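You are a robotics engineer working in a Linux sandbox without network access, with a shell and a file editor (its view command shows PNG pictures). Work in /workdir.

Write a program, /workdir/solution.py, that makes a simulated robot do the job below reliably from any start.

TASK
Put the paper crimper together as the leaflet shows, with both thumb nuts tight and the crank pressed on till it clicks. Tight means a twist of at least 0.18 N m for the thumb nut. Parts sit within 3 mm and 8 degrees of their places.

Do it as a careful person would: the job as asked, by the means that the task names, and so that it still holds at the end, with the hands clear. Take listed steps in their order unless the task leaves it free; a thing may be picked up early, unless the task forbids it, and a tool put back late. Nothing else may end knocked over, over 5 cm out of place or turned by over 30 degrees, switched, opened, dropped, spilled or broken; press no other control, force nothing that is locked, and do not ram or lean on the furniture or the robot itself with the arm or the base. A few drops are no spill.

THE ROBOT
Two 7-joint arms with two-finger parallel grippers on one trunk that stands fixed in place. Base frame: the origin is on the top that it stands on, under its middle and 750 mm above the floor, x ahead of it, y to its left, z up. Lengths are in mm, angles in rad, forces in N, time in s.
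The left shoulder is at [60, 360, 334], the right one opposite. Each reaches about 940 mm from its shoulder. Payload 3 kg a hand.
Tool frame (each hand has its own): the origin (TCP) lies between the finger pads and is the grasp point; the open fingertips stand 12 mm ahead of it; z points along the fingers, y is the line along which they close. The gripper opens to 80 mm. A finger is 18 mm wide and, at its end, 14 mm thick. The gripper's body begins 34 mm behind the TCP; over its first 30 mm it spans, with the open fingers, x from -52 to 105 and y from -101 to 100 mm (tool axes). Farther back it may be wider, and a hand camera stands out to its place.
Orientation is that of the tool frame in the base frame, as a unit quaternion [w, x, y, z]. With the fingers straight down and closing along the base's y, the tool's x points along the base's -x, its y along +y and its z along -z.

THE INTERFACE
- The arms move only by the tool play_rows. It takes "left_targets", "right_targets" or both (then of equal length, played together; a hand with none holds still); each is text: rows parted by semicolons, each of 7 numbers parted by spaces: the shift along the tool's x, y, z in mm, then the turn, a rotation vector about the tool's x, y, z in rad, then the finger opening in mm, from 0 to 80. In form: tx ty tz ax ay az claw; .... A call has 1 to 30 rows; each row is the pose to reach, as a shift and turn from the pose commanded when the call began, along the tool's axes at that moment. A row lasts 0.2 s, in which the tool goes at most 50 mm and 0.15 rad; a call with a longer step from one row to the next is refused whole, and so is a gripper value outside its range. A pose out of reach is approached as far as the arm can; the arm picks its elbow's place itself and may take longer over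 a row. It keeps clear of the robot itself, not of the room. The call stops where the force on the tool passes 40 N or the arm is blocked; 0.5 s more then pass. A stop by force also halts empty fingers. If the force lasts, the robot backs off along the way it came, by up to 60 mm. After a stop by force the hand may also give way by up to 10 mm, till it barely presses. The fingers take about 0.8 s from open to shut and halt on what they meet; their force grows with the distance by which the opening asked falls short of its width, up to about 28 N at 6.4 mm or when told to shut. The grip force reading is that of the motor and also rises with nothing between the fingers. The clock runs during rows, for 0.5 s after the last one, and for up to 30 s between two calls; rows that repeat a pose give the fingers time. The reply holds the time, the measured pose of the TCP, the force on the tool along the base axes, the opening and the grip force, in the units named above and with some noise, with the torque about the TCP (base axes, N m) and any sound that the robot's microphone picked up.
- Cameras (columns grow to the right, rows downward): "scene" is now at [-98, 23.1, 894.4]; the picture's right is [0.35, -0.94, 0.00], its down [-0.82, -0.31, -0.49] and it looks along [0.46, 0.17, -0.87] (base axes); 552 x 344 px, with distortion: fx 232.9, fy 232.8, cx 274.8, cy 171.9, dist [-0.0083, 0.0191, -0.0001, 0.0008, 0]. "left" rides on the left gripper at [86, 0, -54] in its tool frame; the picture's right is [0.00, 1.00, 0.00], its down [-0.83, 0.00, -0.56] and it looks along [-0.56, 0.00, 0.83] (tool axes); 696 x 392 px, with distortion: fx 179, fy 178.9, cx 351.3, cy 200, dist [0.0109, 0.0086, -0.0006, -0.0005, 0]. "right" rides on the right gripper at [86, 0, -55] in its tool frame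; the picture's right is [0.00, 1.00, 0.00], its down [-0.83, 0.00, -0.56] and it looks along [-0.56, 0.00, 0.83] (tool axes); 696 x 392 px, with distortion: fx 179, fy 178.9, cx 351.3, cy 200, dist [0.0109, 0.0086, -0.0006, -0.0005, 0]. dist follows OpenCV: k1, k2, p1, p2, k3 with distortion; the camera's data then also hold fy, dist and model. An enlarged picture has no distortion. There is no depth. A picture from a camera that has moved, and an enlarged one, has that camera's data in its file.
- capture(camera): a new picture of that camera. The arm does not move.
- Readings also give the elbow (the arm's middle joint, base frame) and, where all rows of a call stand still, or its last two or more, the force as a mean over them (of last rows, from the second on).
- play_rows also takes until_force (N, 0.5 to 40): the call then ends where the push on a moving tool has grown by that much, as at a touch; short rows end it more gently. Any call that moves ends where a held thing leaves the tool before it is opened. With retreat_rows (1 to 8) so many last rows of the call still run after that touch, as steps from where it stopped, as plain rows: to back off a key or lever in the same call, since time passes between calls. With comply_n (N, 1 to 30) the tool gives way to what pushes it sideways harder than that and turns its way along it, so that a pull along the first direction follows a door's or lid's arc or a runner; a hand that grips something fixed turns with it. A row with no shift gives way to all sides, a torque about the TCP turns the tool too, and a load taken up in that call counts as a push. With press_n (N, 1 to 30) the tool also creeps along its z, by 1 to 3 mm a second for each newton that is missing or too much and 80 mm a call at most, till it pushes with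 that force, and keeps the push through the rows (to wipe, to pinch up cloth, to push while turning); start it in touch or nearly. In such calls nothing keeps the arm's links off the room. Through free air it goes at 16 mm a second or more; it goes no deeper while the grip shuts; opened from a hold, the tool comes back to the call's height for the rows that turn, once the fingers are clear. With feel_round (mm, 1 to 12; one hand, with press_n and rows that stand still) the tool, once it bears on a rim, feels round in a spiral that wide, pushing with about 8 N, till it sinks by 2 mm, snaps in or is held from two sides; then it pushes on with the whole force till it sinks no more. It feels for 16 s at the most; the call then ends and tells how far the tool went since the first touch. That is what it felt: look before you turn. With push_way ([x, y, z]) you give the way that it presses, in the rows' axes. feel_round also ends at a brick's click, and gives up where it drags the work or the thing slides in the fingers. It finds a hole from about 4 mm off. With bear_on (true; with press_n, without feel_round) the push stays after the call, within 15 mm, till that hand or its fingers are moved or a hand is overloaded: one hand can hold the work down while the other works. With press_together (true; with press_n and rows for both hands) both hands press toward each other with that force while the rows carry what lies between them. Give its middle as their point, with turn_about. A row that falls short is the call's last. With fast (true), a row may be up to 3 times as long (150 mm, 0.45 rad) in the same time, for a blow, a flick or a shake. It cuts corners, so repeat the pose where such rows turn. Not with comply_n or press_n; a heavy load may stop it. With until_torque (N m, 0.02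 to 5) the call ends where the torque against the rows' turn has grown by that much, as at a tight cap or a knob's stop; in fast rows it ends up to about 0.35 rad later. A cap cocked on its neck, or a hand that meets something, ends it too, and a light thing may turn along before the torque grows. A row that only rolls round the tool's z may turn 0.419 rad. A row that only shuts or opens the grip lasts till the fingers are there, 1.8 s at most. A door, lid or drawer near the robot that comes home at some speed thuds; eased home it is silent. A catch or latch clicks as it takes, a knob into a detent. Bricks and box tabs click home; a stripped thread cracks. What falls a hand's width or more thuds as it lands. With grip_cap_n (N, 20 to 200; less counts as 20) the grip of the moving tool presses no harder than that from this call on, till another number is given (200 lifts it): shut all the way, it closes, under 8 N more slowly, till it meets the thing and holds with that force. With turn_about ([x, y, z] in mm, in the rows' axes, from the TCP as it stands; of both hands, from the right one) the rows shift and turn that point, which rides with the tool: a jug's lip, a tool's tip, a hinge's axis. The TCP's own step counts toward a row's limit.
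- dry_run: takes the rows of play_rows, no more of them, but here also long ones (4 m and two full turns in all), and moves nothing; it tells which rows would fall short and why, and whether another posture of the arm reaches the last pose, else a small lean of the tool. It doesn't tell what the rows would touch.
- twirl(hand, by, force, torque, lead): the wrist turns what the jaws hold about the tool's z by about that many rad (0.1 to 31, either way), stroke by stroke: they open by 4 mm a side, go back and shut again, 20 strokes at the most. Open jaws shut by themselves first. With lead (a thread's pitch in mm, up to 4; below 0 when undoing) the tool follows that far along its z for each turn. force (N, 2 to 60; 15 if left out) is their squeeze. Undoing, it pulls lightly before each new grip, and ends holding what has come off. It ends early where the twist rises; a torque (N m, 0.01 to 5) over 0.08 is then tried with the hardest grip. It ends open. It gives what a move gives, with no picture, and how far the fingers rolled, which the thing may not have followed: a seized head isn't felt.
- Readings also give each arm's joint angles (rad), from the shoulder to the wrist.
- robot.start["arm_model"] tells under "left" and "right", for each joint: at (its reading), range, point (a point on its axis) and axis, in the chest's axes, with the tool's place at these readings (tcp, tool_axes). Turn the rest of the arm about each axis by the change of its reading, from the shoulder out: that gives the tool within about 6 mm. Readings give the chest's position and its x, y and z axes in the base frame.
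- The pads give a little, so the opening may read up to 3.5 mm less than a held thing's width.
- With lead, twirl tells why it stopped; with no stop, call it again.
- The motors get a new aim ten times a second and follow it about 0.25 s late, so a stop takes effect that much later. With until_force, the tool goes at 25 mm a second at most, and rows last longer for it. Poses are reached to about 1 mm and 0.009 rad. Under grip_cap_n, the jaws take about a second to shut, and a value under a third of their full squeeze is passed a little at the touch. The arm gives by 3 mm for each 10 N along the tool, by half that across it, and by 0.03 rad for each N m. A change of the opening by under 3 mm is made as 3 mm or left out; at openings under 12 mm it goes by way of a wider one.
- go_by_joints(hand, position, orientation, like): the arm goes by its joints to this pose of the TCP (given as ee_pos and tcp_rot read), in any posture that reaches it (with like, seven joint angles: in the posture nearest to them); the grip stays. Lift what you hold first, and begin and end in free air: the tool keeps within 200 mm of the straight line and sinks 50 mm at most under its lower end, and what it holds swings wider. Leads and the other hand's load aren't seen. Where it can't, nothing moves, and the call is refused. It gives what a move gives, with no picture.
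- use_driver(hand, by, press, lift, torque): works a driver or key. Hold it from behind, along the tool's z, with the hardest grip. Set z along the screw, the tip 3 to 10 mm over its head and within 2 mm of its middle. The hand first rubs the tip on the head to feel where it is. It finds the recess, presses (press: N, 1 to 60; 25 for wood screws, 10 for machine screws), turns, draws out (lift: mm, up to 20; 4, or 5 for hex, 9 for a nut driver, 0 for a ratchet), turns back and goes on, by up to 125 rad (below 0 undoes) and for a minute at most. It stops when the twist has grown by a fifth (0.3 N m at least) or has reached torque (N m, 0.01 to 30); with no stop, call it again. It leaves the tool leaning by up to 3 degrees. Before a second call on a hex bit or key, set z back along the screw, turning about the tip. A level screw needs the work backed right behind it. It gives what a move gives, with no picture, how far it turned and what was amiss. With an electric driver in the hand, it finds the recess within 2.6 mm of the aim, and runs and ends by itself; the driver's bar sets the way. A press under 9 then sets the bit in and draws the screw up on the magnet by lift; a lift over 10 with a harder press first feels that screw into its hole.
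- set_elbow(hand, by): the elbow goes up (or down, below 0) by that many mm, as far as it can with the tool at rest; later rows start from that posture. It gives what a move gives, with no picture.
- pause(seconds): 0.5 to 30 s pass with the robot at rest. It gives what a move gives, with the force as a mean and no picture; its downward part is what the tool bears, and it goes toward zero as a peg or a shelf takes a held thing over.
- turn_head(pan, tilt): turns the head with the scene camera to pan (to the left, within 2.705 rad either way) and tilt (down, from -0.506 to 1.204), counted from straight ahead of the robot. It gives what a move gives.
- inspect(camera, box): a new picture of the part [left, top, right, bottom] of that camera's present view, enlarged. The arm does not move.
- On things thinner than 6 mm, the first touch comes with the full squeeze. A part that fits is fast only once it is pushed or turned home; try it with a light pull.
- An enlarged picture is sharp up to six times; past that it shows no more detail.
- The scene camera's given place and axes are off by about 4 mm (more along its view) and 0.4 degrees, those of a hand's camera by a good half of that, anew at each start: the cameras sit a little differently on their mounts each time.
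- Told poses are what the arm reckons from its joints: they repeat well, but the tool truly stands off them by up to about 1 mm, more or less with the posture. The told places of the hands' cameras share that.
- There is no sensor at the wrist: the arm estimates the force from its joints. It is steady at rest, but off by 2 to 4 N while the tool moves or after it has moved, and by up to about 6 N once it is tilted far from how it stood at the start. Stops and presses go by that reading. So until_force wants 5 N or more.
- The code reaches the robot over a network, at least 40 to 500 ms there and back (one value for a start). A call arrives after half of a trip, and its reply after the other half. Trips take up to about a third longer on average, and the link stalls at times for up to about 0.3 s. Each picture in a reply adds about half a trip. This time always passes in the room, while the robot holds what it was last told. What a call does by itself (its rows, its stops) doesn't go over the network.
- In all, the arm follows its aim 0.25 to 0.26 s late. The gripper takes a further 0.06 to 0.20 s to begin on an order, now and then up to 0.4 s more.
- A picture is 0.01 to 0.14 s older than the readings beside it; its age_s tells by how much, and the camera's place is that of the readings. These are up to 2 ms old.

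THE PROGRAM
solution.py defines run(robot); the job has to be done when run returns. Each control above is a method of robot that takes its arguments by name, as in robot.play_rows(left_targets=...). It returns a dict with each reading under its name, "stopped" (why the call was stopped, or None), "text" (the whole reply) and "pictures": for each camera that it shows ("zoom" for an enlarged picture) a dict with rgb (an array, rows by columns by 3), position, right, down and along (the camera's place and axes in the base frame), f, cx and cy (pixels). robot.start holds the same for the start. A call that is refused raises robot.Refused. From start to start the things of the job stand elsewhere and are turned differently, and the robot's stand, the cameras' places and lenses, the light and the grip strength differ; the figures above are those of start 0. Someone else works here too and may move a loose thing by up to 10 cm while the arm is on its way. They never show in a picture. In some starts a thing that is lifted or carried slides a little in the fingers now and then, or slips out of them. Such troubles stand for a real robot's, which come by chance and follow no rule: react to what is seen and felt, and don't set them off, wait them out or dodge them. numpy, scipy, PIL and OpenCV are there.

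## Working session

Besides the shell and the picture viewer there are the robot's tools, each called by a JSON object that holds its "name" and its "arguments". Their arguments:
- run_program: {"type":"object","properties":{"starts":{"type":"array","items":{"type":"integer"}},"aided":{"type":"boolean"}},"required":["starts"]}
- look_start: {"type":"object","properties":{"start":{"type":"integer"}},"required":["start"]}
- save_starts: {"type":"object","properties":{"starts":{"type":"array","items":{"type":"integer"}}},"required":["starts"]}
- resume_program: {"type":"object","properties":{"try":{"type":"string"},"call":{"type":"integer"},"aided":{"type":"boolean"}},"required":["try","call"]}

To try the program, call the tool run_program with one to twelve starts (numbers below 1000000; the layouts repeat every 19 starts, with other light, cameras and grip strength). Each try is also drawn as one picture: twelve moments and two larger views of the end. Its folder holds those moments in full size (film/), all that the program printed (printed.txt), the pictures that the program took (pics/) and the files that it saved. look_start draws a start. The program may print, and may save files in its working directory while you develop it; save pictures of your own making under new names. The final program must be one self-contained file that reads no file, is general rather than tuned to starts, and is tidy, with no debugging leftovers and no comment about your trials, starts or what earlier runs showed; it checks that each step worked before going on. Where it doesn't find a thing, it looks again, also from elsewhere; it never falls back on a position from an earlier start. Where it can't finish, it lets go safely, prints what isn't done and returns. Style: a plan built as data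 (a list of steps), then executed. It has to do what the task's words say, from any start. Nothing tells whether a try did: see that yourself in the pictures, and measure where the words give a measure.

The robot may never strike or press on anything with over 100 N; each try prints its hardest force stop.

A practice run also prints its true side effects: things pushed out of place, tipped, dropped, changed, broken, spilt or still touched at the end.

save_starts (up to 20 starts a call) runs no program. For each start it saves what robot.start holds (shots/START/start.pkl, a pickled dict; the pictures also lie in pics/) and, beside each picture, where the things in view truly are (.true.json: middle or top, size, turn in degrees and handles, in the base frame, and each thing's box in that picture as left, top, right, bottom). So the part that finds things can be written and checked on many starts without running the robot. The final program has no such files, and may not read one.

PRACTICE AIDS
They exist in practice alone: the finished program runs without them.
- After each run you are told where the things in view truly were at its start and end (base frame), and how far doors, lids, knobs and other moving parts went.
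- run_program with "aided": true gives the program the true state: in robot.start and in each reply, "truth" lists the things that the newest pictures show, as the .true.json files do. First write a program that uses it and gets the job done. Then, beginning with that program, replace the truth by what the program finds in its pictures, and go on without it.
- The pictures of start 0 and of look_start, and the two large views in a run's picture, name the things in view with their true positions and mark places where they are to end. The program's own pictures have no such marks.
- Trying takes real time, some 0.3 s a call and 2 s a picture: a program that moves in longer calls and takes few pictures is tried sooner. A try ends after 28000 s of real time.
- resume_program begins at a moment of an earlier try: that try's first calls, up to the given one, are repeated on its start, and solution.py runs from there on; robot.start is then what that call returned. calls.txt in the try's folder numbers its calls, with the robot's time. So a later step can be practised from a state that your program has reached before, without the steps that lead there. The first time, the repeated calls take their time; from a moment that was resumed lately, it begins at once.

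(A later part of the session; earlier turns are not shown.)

{"name": "run_program", "arguments": {"starts": [10,13,19,1,4,5,7,12,15,16,17,22], "aided": true}}

```text
start 10: the program ran to its end; ended at 763 s after 477 calls; force stops 1, the hardest at 40 N; side effects: glue dish was pushed out of place; stem was pushed out of place; stem was pushed out of place; pink square was pushed out of place; crimper leaflet is still touched; picture: runs/040_start10/film.png
truly, at the start (base frame, mm): crimper base middle [269.0, 99.0, 38.0], turned -88.0 degrees; idler roller middle [230.0, 324.0, 30.0], turned -44.0 degrees; drive roller middle [172.0, 248.0, 38.0], turned -171.0 degrees; spacer sleeve middle [264.0, -81.0, 26.0], turned 134.0 degrees; spacer sleeve middle [363.0, -149.0, 26.0], turned -129.0 degrees; bridge plate middle [307.0, 317.0, 22.0], turned -87.0 degrees; thumb nut middle [262.0, -180.0, 13.0], turned -73.0 degrees; thumb nut middle [168.0, -195.0, 13.0], turned 57.0 degrees; crank middle [255.0, -132.0, 15.0], turned 12.0 degrees; glue nozzle middle [480.0, -345.0, 169.0], turned to 120.0 degrees (shut 0.0, open 120.0); glue bottle collar middle [480.0, -345.0, 150.0], turned -128.0 degrees; crimper leaflet middle [493.0, 98.0, 133.0], turned -92.0 degrees; glue bottle middle [480.0, -345.0, 78.0], turned -128.0 degrees; narrow three-petal cone middle [600.0, -310.0, 27.0], its own corners [[574.0, -282.0, 2.0], [588.0, -348.0, 2.0], [625.0, -338.0, 2.0], [630.0, -283.0, 1.0]], 67% lying open; flattened three-petal cone middle [600.0, -210.0, 12.0], its own corners [[592.0, -189.0, 1.0], [565.0, -238.0, 0.0], [651.0, -254.0, 5.0], [597.0, -189.0, 3.0]], 64% lying open; wide two-petal cone middle [710.0, -230.0, 11.0], its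 own corners [[680.0, -223.0, 23.0], [700.0, -257.0, 1.0], [711.0, -264.0, 15.0], [728.0, -215.0, 4.0]], 48% lying open
truly, at the end (base frame, mm): crimper base middle [269.0, 99.0, 38.0], turned -88.0 degrees; idler roller middle [268.0, 120.0, 41.0], turned -62.0 degrees; drive roller middle [270.0, 78.0, 49.0], turned 157.0 degrees; spacer sleeve middle [271.0, 35.0, 36.0], turned 129.0 degrees; spacer sleeve middle [267.0, 163.0, 36.0], turned -69.0 degrees; bridge plate middle [273.0, 334.0, 22.0], turned -96.0 degrees; thumb nut middle [262.0, -180.0, 13.0], turned -73.0 degrees; thumb nut middle [168.0, -195.0, 13.0], turned 57.0 degrees; crank middle [255.0, -132.0, 15.0], turned 12.0 degrees; art brush middle [-60.0, -590.0, 5.0], turned -90.0 degrees
truly, parts that move: glue nozzle turns from 0 (shut) to 120 (open) degrees: 120 at the start, 120 to 120 on the way, 120 at the end
drive roller on the pink pin: fault: hold
bridge over the posts and shafts: the bridge is not where it was seen
bridge over the posts and shafts: the bridge is not where it was seen
bridge over the posts and shafts: the bridge is not where it was seen
bridge over the posts and shafts: the bridge is not where it was seen
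bridge over the posts and shafts: the bridge is not where it was seen
bridge over the posts and shafts: the bridge is not where it was seen
bridge over the posts and shafts: the bridge is not where it was seen
bridge over the posts and shafts: the bridge is not where it was seen
Not done: bridge over the posts and shafts; first thumb nut on its post; first thumb nut tight; second thumb nut on its post; second thumb nut tight; crank on the drive shaft; crank pressed till it clicks; crank turned as in the leaflet; hands clear
end at 763.2

start 13: the program ran to its end; ended at 639 s after 367 calls; force stops 0; side effects: none; picture: runs/040_start13/film.png
truly, at the start (base frame, mm): crimper base middle [265.0, -10.0, 38.0], turned -90.0 degrees; idler roller middle [197.0, 277.0, 30.0], turned 21.0 degrees; drive roller middle [234.0, 117.0, 38.0], turned 87.0 degrees; spacer sleeve middle [187.0, -136.0, 26.0], turned 8.0 degrees; spacer sleeve middle [355.0, -100.0, 8.0], turned 4.0 degrees; bridge plate middle [310.0, 195.0, 22.0], turned -90.0 degrees; thumb nut middle [290.0, -140.0, 13.0], turned -166.0 degrees; thumb nut middle [278.0, -299.0, 13.0], turned 168.0 degrees; crank middle [213.0, -314.0, 11.0], turned 150.0 degrees; glue nozzle middle [480.0, -445.0, 169.0], turned to 120.0 degrees (shut 0.0, open 120.0); glue bottle collar middle [480.0, -445.0, 150.0], turned -128.0 degrees; glue bottle middle [480.0, -445.0, 78.0], turned -128.0 degrees; crimper leaflet middle [498.0, -15.0, 133.0], turned -91.0 degrees; narrow three-petal cone middle [600.0, -410.0, 27.0], its own corners [[574.0, -382.0, 2.0], [588.0, -448.0, 2.0], [625.0, -438.0, 2.0], [630.0, -383.0, 1.0]], 67% lying open; flattened three-petal cone middle [600.0,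 -310.0, 12.0], its own corners [[592.0, -289.0, 1.0], [565.0, -338.0, 0.0], [651.0, -354.0, 5.0], [597.0, -288.0, 3.0]], 64% lying open; wide three-petal cone middle [600.0, -510.0, 18.0], its own corners [[564.0, -476.0, 16.0], [572.0, -550.0, 9.0], [591.0, -549.0, 30.0], [625.0, -504.0, 3.0]], 52% lying open
truly, at the end (base frame, mm): crimper base middle [265.0, -10.0, 38.0], turned -90.0 degrees; idler roller middle [265.0, 11.0, 41.0], turned 142.0 degrees; drive roller middle [246.0, 201.0, 38.0], turned -65.0 degrees; spacer sleeve middle [187.0, -136.0, 26.0], turned 8.0 degrees; spacer sleeve middle [355.0, -100.0, 8.0], turned 4.0 degrees; bridge plate middle [310.0, 195.0, 22.0], turned -90.0 degrees; thumb nut middle [290.0, -140.0, 13.0], turned -166.0 degrees; thumb nut middle [278.0, -299.0, 13.0], turned 168.0 degrees; crank middle [213.0, -314.0, 11.0], turned 150.0 degrees; art brush middle [-60.0, -690.0, 5.0], turned -90.0 degrees
truly, parts that move: glue nozzle turns from 0 (shut) to 120 (open) degrees: 120 at the start, 120 to 120 on the way, 120 at the end; thirty second key slides from 0 (shut) to 2 (open) mm: -0 at the start, -0 to -0 on the way, -0 at the end; sixty second key slides from 0 (shut) to 2 (open) mm: -0 at the start, -0 to -0 on the way, -0 at the end; glue gun trigger slides from 0 (shut) to 12 (open) mm: -0 at the start, -0 to -0 on the way, -0 at the end
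idler roller on the white pin: fault: hold
drive roller on the pink pin: the drive roller is no longer in the hand
drive roller on the pink pin: the drive roller is no longer in the hand
drive roller on the pink pin: the drive roller is not where it was seen
drive roller on the pink pin: fault: hold
drive roller on the pink pin: the drive roller is not where it was seen
drive roller on the pink pin: the drive roller is not where it was seen
drive roller on the pink pin: no drive roller is to be seen
drive roller on the pink pin: no drive roller is to be seen
Not done: drive roller on the pink pin; first sleeve on its post; second sleeve on its post; bridge over the posts and shafts; first thumb nut on its post; first thumb nut tight; second thumb nut on its post; second thumb nut tight; crank on the drive shaft; crank pressed till it clicks; crank turned as in the leaflet; hands clear
end at 638.5

start 19: the program ran to its end; ended at 598 s after 399 calls; force stops 0; side effects: none; picture: runs/040_start19/film.png
truly, at the start (base frame, mm): crimper base middle [254.0, 84.0, 38.0], turned -89.0 degrees; idler roller middle [185.0, 380.0, 30.0], turned -47.0 degrees; drive roller middle [179.0, 261.0, 38.0], turned -5.0 degrees; spacer sleeve middle [224.0, -71.0, 26.0], turned -101.0 degrees; spacer sleeve middle [212.0, -29.0, 26.0], turned 135.0 degrees; bridge plate middle [310.0, 295.0, 22.0], turned -90.0 degrees; thumb nut middle [281.0, -192.0, 13.0], turned 120.0 degrees; thumb nut middle [332.0, -41.0, 13.0], turned 94.0 degrees; crank middle [275.0, -92.0, 15.0], turned -111.0 degrees; orange middle [647.0, -526.0, 106.0], turned -41.0 degrees; glue nozzle middle [480.0, -345.0, 169.0], turned to 120.0 degrees (shut 0.0, open 120.0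); glue bottle collar middle [480.0, -345.0, 150.0], turned -128.0 degrees; orange middle [674.0, -591.0, 164.0], turned -90.0 degrees; crimper leaflet middle [494.0, 100.0, 133.0], turned -90.0 degrees; one-petal cone middle [710.0, -370.0, 6.0], its own corners [[694.0, -359.0, 13.0], [692.0, -381.0, 11.0], [726.0, -372.0, 2.0], [727.0, -369.0, 2.0]], 84% lying open; narrow two-petal cone middle [710.0, -310.0, 7.0], its own corners [[684.0, -315.0, 15.0], [684.0, -317.0, 9.0], [709.0, -336.0, 11.0], [723.0, -296.0, 4.0]], 100% lying open
truly, at the end (base frame, mm): crimper base middle [254.0, 84.0, 38.0], turned -89.0 degrees; idler roller middle [253.0, 105.0, 41.0], turned -89.0 degrees; drive roller middle [254.0, 63.0, 49.0], turned -76.0 degrees; spacer sleeve middle [254.0, 20.0, 36.0], turned -54.0 degrees; spacer sleeve middle [253.0, 147.0, 36.0], turned 128.0 degrees; bridge plate middle [254.0, 84.0, 59.0], turned -89.0 degrees; thumb nut middle [281.0, -192.0, 13.0], turned 120.0 degrees; thumb nut middle [332.0, -41.0, 13.0], turned 94.0 degrees; crank middle [275.0, -92.0, 15.0], turned -111.0 degrees; art brush middle [-60.0, -590.0, 5.0], turned -90.0 degrees
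truly, parts that move: glue nozzle turns from 0 (shut) to 120 (open) degrees: 120 at the start, 120 to 120 on the way, 120 at the end; thirty second key slides from 0 (shut) to 2 (open) mm: -0 at the start, -0 to -0 on the way, -0 at the end
bridge over the posts and shafts: fault: hold
bridge over the posts and shafts: the bridge is no longer in the hand
bridge over the posts and shafts: no bridge is to be seen
bridge over the posts and shafts: no bridge is to be seen
bridge over the posts and shafts: no bridge is to be seen
bridge over the posts and shafts: no bridge is to be seen
bridge over the posts and shafts: no bridge is to be seen
bridge over the posts and shafts: no bridge is to be seen
Not done: bridge over the posts and shafts; first thumb nut on its post; first thumb nut tight; second thumb nut on its post; second thumb nut tight; crank on the drive shaft; crank pressed till it clicks; crank turned as in the leaflet; hands clear
end at 597.9

start 1: the program ran to its end; ended at 1069 s after 637 calls; force stops 0; side effects: none; picture: runs/040_start1/film.png
truly, at the start (base frame, mm): crimper base middle [311.0, 44.0, 38.0], turned -84.0 degrees; idler roller middle [265.0, 329.0, 30.0], turned 91.0 degrees; drive roller middle [269.0, 218.0, 38.0], turned -41.0 degrees; spacer sleeve middle [368.0, -73.0, 26.0], turned -91.0 degrees; spacer sleeve middle [330.0, -198.0, 26.0], turned 19.0 degrees; bridge plate middle [360.0, 245.0, 22.0], turned -90.0 degrees; thumb nut middle [248.0, -182.0, 13.0], turned 157.0 degrees; thumb nut middle [350.0, -256.0, 8.0], turned -166.0 degrees; crank middle [282.0, -246.0, 13.0], turned -113.0 degrees; glue nozzle middle [530.0, -395.0, 169.0], turned to 120.0 degrees (shut 0.0, open 120.0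); glue bottle collar middle [530.0, -395.0, 150.0], turned -128.0 degrees; glue bottle middle [530.0, -395.0, 78.0], turned -128.0 degrees; narrow three-petal cone middle [650.0, -360.0, 27.0], its own corners [[624.0, -332.0, 2.0], [638.0, -398.0, 2.0], [675.0, -388.0, 2.0], [680.0, -333.0, 1.0]], 67% lying open; flattened three-petal cone middle [650.0, -260.0, 12.0], its own corners [[642.0, -239.0, 1.0], [615.0, -288.0, 0.0], [701.0, -304.0, 5.0], [647.0, -238.0, 3.0]], 64% lying open; wide three-petal cone middle [650.0, -460.0, 18.0], its own corners [[614.0, -426.0, 16.0], [622.0, -500.0, 9.0], [641.0, -499.0, 30.0], [675.0, -454.0, 3.0]], 52% lying open; crimper leaflet middle [546.0, 21.0, 133.0], turned -96.0 degrees
truly, at the end (base frame, mm): crimper base middle [312.0, 43.0, 38.0], turned -85.0 degrees; idler roller middle [310.0, 64.0, 41.0], turned 48.0 degrees; drive roller middle [314.0, 22.0, 49.0], turned 5.0 degrees; spacer sleeve middle [318.0, -20.0, 35.0], turned -20.0 degrees; bridge plate middle [312.0, 43.0, 59.0], turned -85.0 degrees; thumb nut middle [318.0, -21.0, 70.0], turned 146.0 degrees; thumb nut middle [307.0, 107.0, 70.0], turned -145.0 degrees; crank middle [320.0, 6.0, 90.0], turned -73.0 degrees
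truly, parts that move: glue nozzle turns from 0 (shut) to 120 (open) degrees: 120 at the start, 120 to 120 on the way, 120 at the end
bridge over the posts and shafts: the bridge is not seen on the base
second thumb nut tight: the thumb nut is not seen on the base
crank on the drive shaft: the crank is not seen on the base
The paper crimper is put together.
end at 1069.2

start 4: the program ran to its end; ended at 1128 s after 797 calls; force stops 0; side effects: none; picture: runs/040_start4/film.png
truly, at the start (base frame, mm): crimper base middle [304.0, 32.0, 38.0], turned -92.0 degrees; idler roller middle [230.0, 265.0, 30.0], turned 146.0 degrees; drive roller middle [251.0, 166.0, 38.0], turned -84.0 degrees; spacer sleeve middle [336.0, -244.0, 26.0], turned 3.0 degrees; spacer sleeve middle [355.0, -99.0, 26.0], turned -11.0 degrees; bridge plate middle [360.0, 245.0, 22.0], turned -90.0 degrees; thumb nut middle [216.0, -157.0, 13.0], turned 156.0 degrees; thumb nut middle [276.0, -250.0, 13.0], turned -19.0 degrees; crank middle [406.0, -224.0, 12.0], turned 45.0 degrees; glue nozzle middle [530.0, -395.0, 169.0], turned to 120.0 degrees (shut 0.0, open 120.0); glue bottle collar middle [530.0, -395.0, 150.0], turned -128.0 degrees; crimper leaflet middle [539.0, 44.0, 133.0], turned -93.0 degrees; glue bottle middle [530.0, -395.0, 78.0], turned -128.0 degrees; narrow three-petal cone middle [650.0, -360.0, 27.0], its own corners [[624.0, -332.0, 2.0], [638.0, -398.0, 2.0], [675.0, -388.0, 2.0], [680.0, -333.0, 1.0]], 67% lying open; flattened three-petal cone middle [650.0, -260.0, 12.0], its own corners [[642.0, -239.0, 1.0], [615.0, -288.0, 0.0], [701.0, -304.0, 5.0], [647.0, -239.0, 3.0]], 64% lying open; wide three-petal cone middle [650.0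, -460.0, 18.0], its own corners [[614.0, -426.0, 16.0], [622.0, -500.0, 9.0], [641.0, -500.0, 30.0], [675.0, -454.0, 3.0]], 52% lying open
truly, at the end (base frame, mm): crimper base middle [303.0, 32.0, 38.0], turned -94.0 degrees; idler roller middle [305.0, 53.0, 41.0], turned 160.0 degrees; drive roller middle [301.0, 12.0, 49.0], turned 125.0 degrees; spacer sleeve middle [307.0, 96.0, 35.0], turned -24.0 degrees; bridge plate middle [303.0, 33.0, 59.0], turned -94.0 degrees; thumb nut middle [299.0, -32.0, 70.0], turned 118.0 degrees; thumb nut middle [307.0, 96.0, 70.0], turned -58.0 degrees; crank middle [304.0, -5.0, 90.0], turned -81.0 degrees
truly, parts that move: glue nozzle turns from 0 (shut) to 120 (open) degrees: 120 at the start, 120 to 120 on the way, 120 at the end; sixty second key slides from 0 (shut) to 2 (open) mm: -0 at the start, -0 to -0 on the way, -0 at the end; thirty second key slides from 0 (shut) to 2 (open) mm: -0 at the start, -0 to -0 on the way, -0 at the end
idler roller on the white pin: the idler roller is not seen on the base
drive roller on the pink pin: fault: hold
bridge over the posts and shafts: the bridge is not seen on the base
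first thumb nut on its post: fault: hold
second thumb nut tight: the thumb nut is not seen on the base
crank turned as in the leaflet: the crank is not seen on the base
The paper crimper is put together.
end at 1128.1

start 5: the program ran to its end; ended at 1344 s after 728 calls; force stops 0; side effects: none; picture: runs/040_start5/film.png
truly, at the start (base frame, mm): crimper base middle [265.0, -10.0, 38.0], turned -90.0 degrees; idler roller middle [180.0, 236.0, 30.0], turned 5.0 degrees; drive roller middle [236.0, 173.0, 38.0], turned 2.0 degrees; spacer sleeve middle [218.0, -219.0, 26.0], turned 167.0 degrees; spacer sleeve middle [327.0, -136.0, 26.0], turned -105.0 degrees; bridge plate middle [302.0, 185.0, 22.0], turned -89.0 degrees; thumb nut middle [271.0, -236.0, 13.0], turned 161.0 degrees; thumb nut middle [180.0, -301.0, 13.0], turned 112.0 degrees; crank middle [164.0, -128.0, 11.0], turned 47.0 degrees; glue nozzle middle [480.0, -445.0, 169.0], turned to 120.0 degrees (shut 0.0, open 120.0); glue bottle collar middle [480.0, -445.0, 150.0], turned -128.0 degrees; glue bottle middle [480.0, -445.0, 78.0], turned -128.0 degrees; crimper leaflet middle [497.0, 6.0, 133.0], turned -93.0 degrees; narrow three-petal cone middle [600.0, -410.0, 27.0], its own corners [[574.0, -382.0, 2.0], [588.0, -448.0, 2.0], [625.0, -438.0, 2.0], [630.0, -383.0, 1.0]], 67% lying open; orange middle [647.0, -626.0, 106.0], turned -41.0 degrees; wide three-petal cone middle [600.0, -510.0, 18.0], its own corners [[564.0, -476.0, 16.0], [572.0, -550.0, 9.0], [591.0, -549.0, 30.0], [625.0, -504.0, 3.0]], 52% lying open
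truly, at the end (base frame, mm): crimper base middle [265.0, -8.0, 38.0], turned -91.0 degrees; idler roller middle [265.0, 13.0, 41.0], turned -99.0 degrees; drive roller middle [265.0, -29.0, 49.0], turned 12.0 degrees; spacer sleeve middle [264.0, -73.0, 35.0], turned -173.0 degrees; bridge plate middle [265.0, -8.0, 59.0], turned -91.0 degrees; thumb nut middle [266.0, 56.0, 70.0], turned 154.0 degrees; thumb nut middle [264.0, -72.0, 70.0], turned 61.0 degrees; crank middle [268.0, -46.0, 90.0], turned -79.0 degrees; art brush middle [-60.0, -690.0, 5.0], turned -90.0 degrees
truly, parts that move: glue nozzle turns from 0 (shut) to 120 (open) degrees: 120 at the start, 120 to 120 on the way, 120 at the end; glue gun trigger slides from 0 (shut) to 12 (open) mm: -0 at the start, -0 to -0 on the way, -0 at the end
bridge over the posts and shafts: the bridge is not seen on the base
first thumb nut tight: the thumb nut is not seen on the base
first thumb nut tight: the left arm finds no way
crank on the drive shaft: the fingers met something on their way
crank on the drive shaft: the crank is not seen on the base
The paper crimper is put together.
end at 1343.4

start 7: the program ran to its end; ended at 975 s after 587 calls; force stops 0; side effects: none; picture: runs/040_start7/film.png
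truly, at the start (base frame, mm): crimper base middle [304.0, 35.0, 38.0], turned -91.0 degrees; idler roller middle [241.0, 324.0, 30.0], turned -54.0 degrees; drive roller middle [300.0, 205.0, 38.0], turned -18.0 degrees; spacer sleeve middle [230.0, -248.0, 26.0], turned 65.0 degrees; spacer sleeve middle [239.0, -187.0, 26.0], turned 26.0 degrees; bridge plate middle [360.0, 245.0, 22.0], turned -90.0 degrees; thumb nut middle [385.0, -124.0, 13.0], turned 171.0 degrees; thumb nut middle [277.0, -131.0, 13.0], turned 4.0 degrees; crank middle [383.0, -235.0, 14.0], turned -46.0 degrees; glue nozzle middle [530.0, -395.0, 169.0], turned to 120.0 degrees (shut 0.0, open 120.0); glue bottle collar middle [530.0, -395.0, 150.0], turned -128.0 degrees; glue bottle middle [530.0, -395.0, 78.0], turned -128.0 degrees; crimper leaflet middle [542.0, 88.0, 133.0], turned -94.0 degrees; narrow three-petal cone middle [650.0, -360.0, 27.0], its own corners [[624.0, -332.0, 2.0], [638.0, -398.0, 2.0], [675.0, -388.0, 2.0], [680.0, -333.0, 1.0]], 67% lying open; wide three-petal cone middle [650.0, -460.0, 18.0], its own corners [[614.0, -426.0, 16.0], [622.0, -500.0, 9.0], [641.0, -500.0, 30.0], [675.0, -454.0, 3.0]], 52% lying open; orange middle [696.0, -576.0, 106.0], turned -41.0 degrees
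truly, at the end (base frame, mm): crimper base middle [305.0, 33.0, 38.0], turned -91.0 degrees; idler roller middle [305.0, 54.0, 41.0], turned -139.0 degrees; drive roller middle [305.0, 11.0, 49.0], turned 0.0 degrees; bridge plate middle [304.0, 33.0, 59.0], turned -91.0 degrees; thumb nut middle [304.0, -31.0, 70.0], turned 156.0 degrees; thumb nut middle [306.0, 97.0, 70.0], turned 34.0 degrees; crank middle [308.0, -5.0, 90.0], turned -78.0 degrees
truly, parts that move: glue nozzle turns from 0 (shut) to 120 (open) degrees: 120 at the start, 120 to 120 on the way, 120 at the end
bridge over the posts and shafts: the bridge is not seen on the base
second thumb nut on its post: the thumb nut is not seen on the base
crank pressed till it clicks: the crank is not seen on the base
The paper crimper is put together.
end at 975.3

start 12: the program ran to its end; ended at 952 s after 558 calls; force stops 0; side effects: none; picture: runs/040_start12/film.png
truly, at the start (base frame, mm): crimper base middle [315.0, 40.0, 38.0], turned -90.0 degrees; idler roller middle [224.0, 298.0, 30.0], turned 171.0 degrees; drive roller middle [248.0, 166.0, 38.0], turned -104.0 degrees; spacer sleeve middle [241.0, -81.0, 26.0], turned 136.0 degrees; spacer sleeve middle [360.0, -208.0, 26.0], turned -93.0 degrees; bridge plate middle [360.0, 245.0, 22.0], turned -90.0 degrees; thumb nut middle [209.0, -155.0, 11.0], turned 98.0 degrees; thumb nut middle [362.0, -83.0, 13.0], turned -116.0 degrees; crank middle [361.0, -247.0, 14.0], turned 169.0 degrees; glue nozzle middle [530.0, -395.0, 169.0], turned to 120.0 degrees (shut 0.0, open 120.0); glue bottle collar middle [530.0, -395.0, 150.0], turned -128.0 degrees; glue bottle middle [530.0, -395.0, 78.0], turned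 -128.0 degrees; narrow three-petal cone middle [650.0, -360.0, 27.0], its own corners [[624.0, -332.0, 2.0], [638.0, -398.0, 2.0], [675.0, -388.0, 2.0], [680.0, -333.0, 1.0]], 67% lying open; crimper leaflet middle [548.0, 75.0, 133.0], turned -85.0 degrees; flattened three-petal cone middle [650.0, -260.0, 12.0], its own corners [[642.0, -239.0, 1.0], [615.0, -288.0, 0.0], [701.0, -304.0, 5.0], [647.0, -239.0, 3.0]], 64% lying open; wide three-petal cone middle [650.0, -460.0, 18.0], its own corners [[614.0, -426.0, 16.0], [622.0, -500.0, 9.0], [641.0, -500.0, 30.0], [675.0, -454.0, 3.0]], 52% lying open
truly, at the end (base frame, mm): crimper base middle [315.0, 40.0, 38.0], turned -91.0 degrees; idler roller middle [315.0, 61.0, 41.0], turned 40.0 degrees; drive roller middle [315.0, 19.0, 49.0], turned -51.0 degrees; spacer sleeve middle [316.0, 104.0, 35.0], turned -89.0 degrees; bridge plate middle [315.0, 40.0, 59.0], turned -91.0 degrees; thumb nut middle [314.0, -24.0, 70.0], turned 82.0 degrees; thumb nut middle [316.0, 104.0, 70.0], turned -117.0 degrees; crank middle [319.0, 3.0, 90.0], turned -78.0 degrees
truly, parts that move: glue nozzle turns from 0 (shut) to 120 (open) degrees: 120 at the start, 120 to 120 on the way, 120 at the end
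drive roller on the pink pin: the drive roller is no longer in the hand
second thumb nut on its post: the thumb nut is not seen on the base
crank pressed till it clicks: the crank is not seen on the base
The paper crimper is put together.
end at 951.3

start 15: the program ran to its end; ended at 806 s after 553 calls; force stops 1, the hardest at 40 N; side effects: none; picture: runs/040_start15/film.png
truly, at the start (base frame, mm): crimper base middle [302.0, 38.0, 38.0], turned -88.0 degrees; idler roller middle [256.0, 345.0, 28.0], turned 21.0 degrees; drive roller middle [219.0, 219.0, 38.0], turned -135.0 degrees; spacer sleeve middle [222.0, -245.0, 26.0], turned -170.0 degrees; spacer sleeve middle [195.0, -141.0, 8.0], turned -85.0 degrees; bridge plate middle [360.0, 245.0, 22.0], turned -90.0 degrees; thumb nut middle [413.0, -222.0, 13.0], turned 44.0 degrees; thumb nut middle [339.0, -170.0, 13.0], turned -4.0 degrees; crank middle [318.0, -247.0, 13.0], turned 87.0 degrees; glue nozzle middle [530.0, -395.0, 169.0], turned to 120.0 degrees (shut 0.0, open 120.0); glue bottle collar middle [530.0, -395.0, 150.0], turned -128.0 degrees; crimper leaflet middle [540.0, 125.0, 133.0], turned -92.0 degrees; glue bottle middle [530.0, -395.0, 78.0], turned -128.0 degrees; narrow three-petal cone middle [650.0, -360.0, 27.0], its own corners [[624.0, -332.0, 2.0], [638.0, -398.0, 2.0], [675.0, -388.0, 2.0], [680.0, -333.0, 1.0]], 67% lying open; wide three-petal cone middle [650.0, -460.0, 18.0], its own corners [[614.0, -426.0, 16.0], [622.0, -500.0, 9.0], [641.0, -499.0, 30.0], [675.0, -454.0, 3.0]], 52% lying open; flattened three-petal cone middle [650.0, -260.0, 12.0], its own corners [[642.0, -239.0, 1.0], [615.0, -288.0, 0.0], [701.0, -304.0,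 5.0], [647.0, -238.0, 3.0]], 64% lying open
truly, at the end (base frame, mm): crimper base middle [302.0, 37.0, 38.0], turned -89.0 degrees; idler roller middle [301.0, 59.0, 41.0], turned -33.0 degrees; drive roller middle [303.0, 16.0, 49.0], turned -128.0 degrees; bridge plate middle [302.0, 38.0, 59.0], turned -89.0 degrees; thumb nut middle [301.0, 101.0, 70.0], turned -157.0 degrees; thumb nut middle [303.0, -27.0, 70.0], turned -38.0 degrees; crank middle [307.0, 0.0, 90.0], turned -76.0 degrees
truly, parts that move: glue nozzle turns from 0 (shut) to 120 (open) degrees: 120 at the start, 120 to 120 on the way, 120 at the end; sixty second key slides from 0 (shut) to 2 (open) mm: -0 at the start, -0 to -0 on the way, -0 at the end; thirty second key slides from 0 (shut) to 2 (open) mm: -0 at the start, -0 to -0 on the way, -0 at the end
crank pressed till it clicks: the crank is not seen on the base
The paper crimper is put together.
end at 806.5

start 16: the program ran to its end; ended at 919 s after 628 calls; force stops 0; side effects: none; picture: runs/040_start16/film.png
truly, at the start (base frame, mm): crimper base middle [309.0, 96.0, 38.0], turned 84.0 degrees; idler roller middle [229.0, 381.0, 30.0], turned -24.0 degrees; drive roller middle [374.0, 359.0, 36.0], turned 163.0 degrees; spacer sleeve middle [263.0, -41.0, 26.0], turned 122.0 degrees; spacer sleeve middle [348.0, -151.0, 26.0], turned -163.0 degrees; bridge plate middle [310.0, 295.0, 22.0], turned -90.0 degrees; thumb nut middle [321.0, -204.0, 10.0], turned -54.0 degrees; thumb nut middle [273.0, -204.0, 10.0], turned 61.0 degrees; crank middle [287.0, -95.0, 15.0], turned 123.0 degrees; crimper leaflet middle [491.0, 100.0, 133.0], turned -92.0 degrees; glue nozzle middle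 [480.0, -345.0, 169.0], turned to 120.0 degrees (shut 0.0, open 120.0); glue bottle collar middle [480.0, -345.0, 150.0], turned -128.0 degrees; flattened three-petal cone middle [600.0, -210.0, 12.0], its own corners [[592.0, -189.0, 1.0], [565.0, -238.0, 0.0], [651.0, -254.0, 5.0], [597.0, -189.0, 3.0]], 64% lying open; narrow three-petal cone middle [600.0, -310.0, 27.0], its own corners [[574.0, -282.0, 2.0], [588.0, -348.0, 2.0], [625.0, -338.0, 2.0], [630.0, -283.0, 1.0]], 67% lying open; wide two-petal cone middle [710.0, -230.0, 11.0], its own corners [[680.0, -223.0, 23.0], [700.0, -257.0, 1.0], [711.0, -264.0, 15.0], [728.0, -215.0, 4.0]], 48% lying open; glue bottle middle [480.0, -345.0, 78.0], turned -128.0 degrees
truly, at the end (base frame, mm): crimper base middle [307.0, 96.0, 38.0], turned 84.0 degrees; idler roller middle [304.0, 75.0, 41.0], turned 108.0 degrees; drive roller middle [309.0, 117.0, 49.0], turned -6.0 degrees; spacer sleeve middle [300.0, 32.0, 35.0], turned 128.0 degrees; bridge plate middle [307.0, 96.0, 59.0], turned -96.0 degrees; thumb nut middle [314.0, 159.0, 70.0], turned 166.0 degrees; thumb nut middle [300.0, 32.0, 70.0], turned 103.0 degrees; crank middle [308.0, 134.0, 90.0], turned 96.0 degrees; art brush middle [-60.0, -590.0, 5.0], turned -90.0 degrees
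truly, parts that move: glue nozzle turns from 0 (shut) to 120 (open) degrees: 120 at the start, 120 to 120 on the way, 120 at the end
idler roller on the white pin: the idler roller is no longer in the hand
first thumb nut on its post: the thumb nut is not seen on the base
crank pressed till it clicks: the crank is not seen on the base
The paper crimper is put together.
end at 919.4

start 17: the program ran to its end; ended at 951 s after 651 calls; force stops 0; side effects: none; picture: runs/040_start17/film.png
truly, at the start (base frame, mm): crimper base middle [307.0, 94.0, 38.0], turned -87.0 degrees; idler roller middle [201.0, 370.0, 28.0], turned 18.0 degrees; drive roller middle [286.0, 295.0, 38.0], turned -113.0 degrees; spacer sleeve middle [251.0, -188.0, 26.0], turned 141.0 degrees; spacer sleeve middle [358.0, -146.0, 26.0], turned 38.0 degrees; bridge plate middle [360.0, 295.0, 22.0], turned -90.0 degrees; thumb nut middle [244.0, -107.0, 13.0], turned -93.0 degrees; thumb nut middle [393.0, -213.0, 10.0], turned -146.0 degrees; crank middle [322.0, -216.0, 11.0], turned 69.0 degrees; glue nozzle middle [530.0, -345.0, 169.0], turned to 120.0 degrees (shut 0.0, open 120.0); glue bottle collar middle [530.0, -345.0, 150.0], turned -128.0 degrees; crimper leaflet middle [549.0, 71.0, 133.0], turned -89.0 degrees; glue bottle middle [530.0, -345.0, 78.0], turned -128.0 degrees; narrow three-petal cone middle [650.0, -310.0, 27.0], its own corners [[624.0, -282.0, 2.0], [638.0, -348.0, 2.0], [675.0, -338.0, 2.0], [680.0, -283.0, 1.0]], 67% lying open; flattened three-petal cone middle [650.0, -210.0, 12.0], its own corners [[642.0, -189.0, 1.0], [615.0, -238.0, 0.0], [701.0, -254.0, 5.0], [647.0, -189.0, 3.0]], 64% lying open; wide three-petal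 cone middle [650.0, -410.0, 18.0], its own corners [[614.0, -376.0, 16.0], [622.0, -450.0, 9.0], [641.0, -450.0, 30.0], [675.0, -404.0, 3.0]], 52% lying open
truly, at the end (base frame, mm): crimper base middle [307.0, 93.0, 38.0], turned -89.0 degrees; idler roller middle [306.0, 114.0, 41.0], turned -113.0 degrees; drive roller middle [307.0, 72.0, 49.0], turned -103.0 degrees; spacer sleeve middle [307.0, 29.0, 35.0], turned 112.0 degrees; bridge plate middle [307.0, 94.0, 59.0], turned -89.0 degrees; thumb nut middle [306.0, 157.0, 70.0], turned -133.0 degrees; thumb nut middle [307.0, 29.0, 70.0], turned 61.0 degrees; crank middle [310.0, 56.0, 90.0], turned -77.0 degrees
truly, parts that move: glue nozzle turns from 0 (shut) to 120 (open) degrees: 120 at the start, 120 to 120 on the way, 120 at the end
idler roller on the white pin: the idler roller is not seen on the base
second sleeve on its post: fault: hold
second sleeve on its post: the sleeve is not seen on the base
bridge over the posts and shafts: the bridge is not seen on the base
crank on the drive shaft: the crank is not seen on the base
The paper crimper is put together.
end at 951.2

start 22: the program ran to its end; ended at 885 s after 636 calls; force stops 0; side effects: none; picture: runs/040_start22/film.png
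truly, at the start (base frame, mm): crimper base middle [345.0, 36.0, 38.0], turned -78.0 degrees; idler roller middle [263.0, 320.0, 30.0], turned -156.0 degrees; drive roller middle [220.0, 226.0, 38.0], turned 73.0 degrees; spacer sleeve middle [221.0, -230.0, 26.0], turned -132.0 degrees; spacer sleeve middle [352.0, -78.0, 26.0], turned 5.0 degrees; bridge plate middle [360.0, 245.0, 22.0], turned -90.0 degrees; thumb nut middle [402.0, -222.0, 13.0], turned 50.0 degrees; thumb nut middle [236.0, -99.0, 13.0], turned 10.0 degrees; crank middle [364.0, -131.0, 15.0], turned 94.0 degrees; glue nozzle middle [530.0, -395.0, 169.0], turned to 120.0 degrees (shut 0.0, open 120.0); glue bottle collar middle [530.0, -395.0, 150.0], turned -128.0 degrees; crimper leaflet middle [542.0, 74.0, 133.0], turned -87.0 degrees; glue bottle middle [530.0, -395.0, 78.0], turned -128.0 degrees; flattened three-petal cone middle [650.0, -260.0, 12.0], its own corners [[642.0, -239.0, 1.0], [615.0, -288.0, 0.0], [701.0, -304.0, 5.0], [647.0, -238.0, 3.0]], 64% lying open; narrow three-petal cone middle [650.0, -360.0, 27.0], its own corners [[624.0, -332.0, 2.0], [638.0, -398.0, 2.0], [675.0, -388.0, 2.0], [680.0, -333.0, 1.0]], 67% lying open; fittings board middle [315.0, -165.0, 12.0], turned -90.0 degrees
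truly, at the end (base frame, mm): crimper base middle [343.0, 35.0, 38.0], turned -80.0 degrees; idler roller middle [339.0, 56.0, 41.0], turned -157.0 degrees; drive roller middle [347.0, 15.0, 49.0], turned 92.0 degrees; bridge plate middle [343.0, 35.0, 59.0], turned -80.0 degrees; thumb nut middle [331.0, 98.0, 70.0], turned 69.0 degrees; thumb nut middle [354.0, -28.0, 70.0], turned -8.0 degrees; crank middle [353.0, -1.0, 90.0], turned -67.0 degrees
truly, parts that move: glue nozzle turns from 0 (shut) to 120 (open) degrees: 120 at the start, 120 to 120 on the way, 120 at the end; sixty second key slides from 0 (shut) to 2 (open) mm: -0 at the start, -0 to -0 on the way, -0 at the end; thirty second key slides from 0 (shut) to 2 (open) mm: -0 at the start, -0 to -0 on the way, -0 at the end
bridge over the posts and shafts: the bridge is not seen on the base
first thumb nut on its post: the thumb nut is not seen on the base
crank pressed till it clicks: the crank is not seen on the base
The paper crimper is put together.
end at 885.1
```

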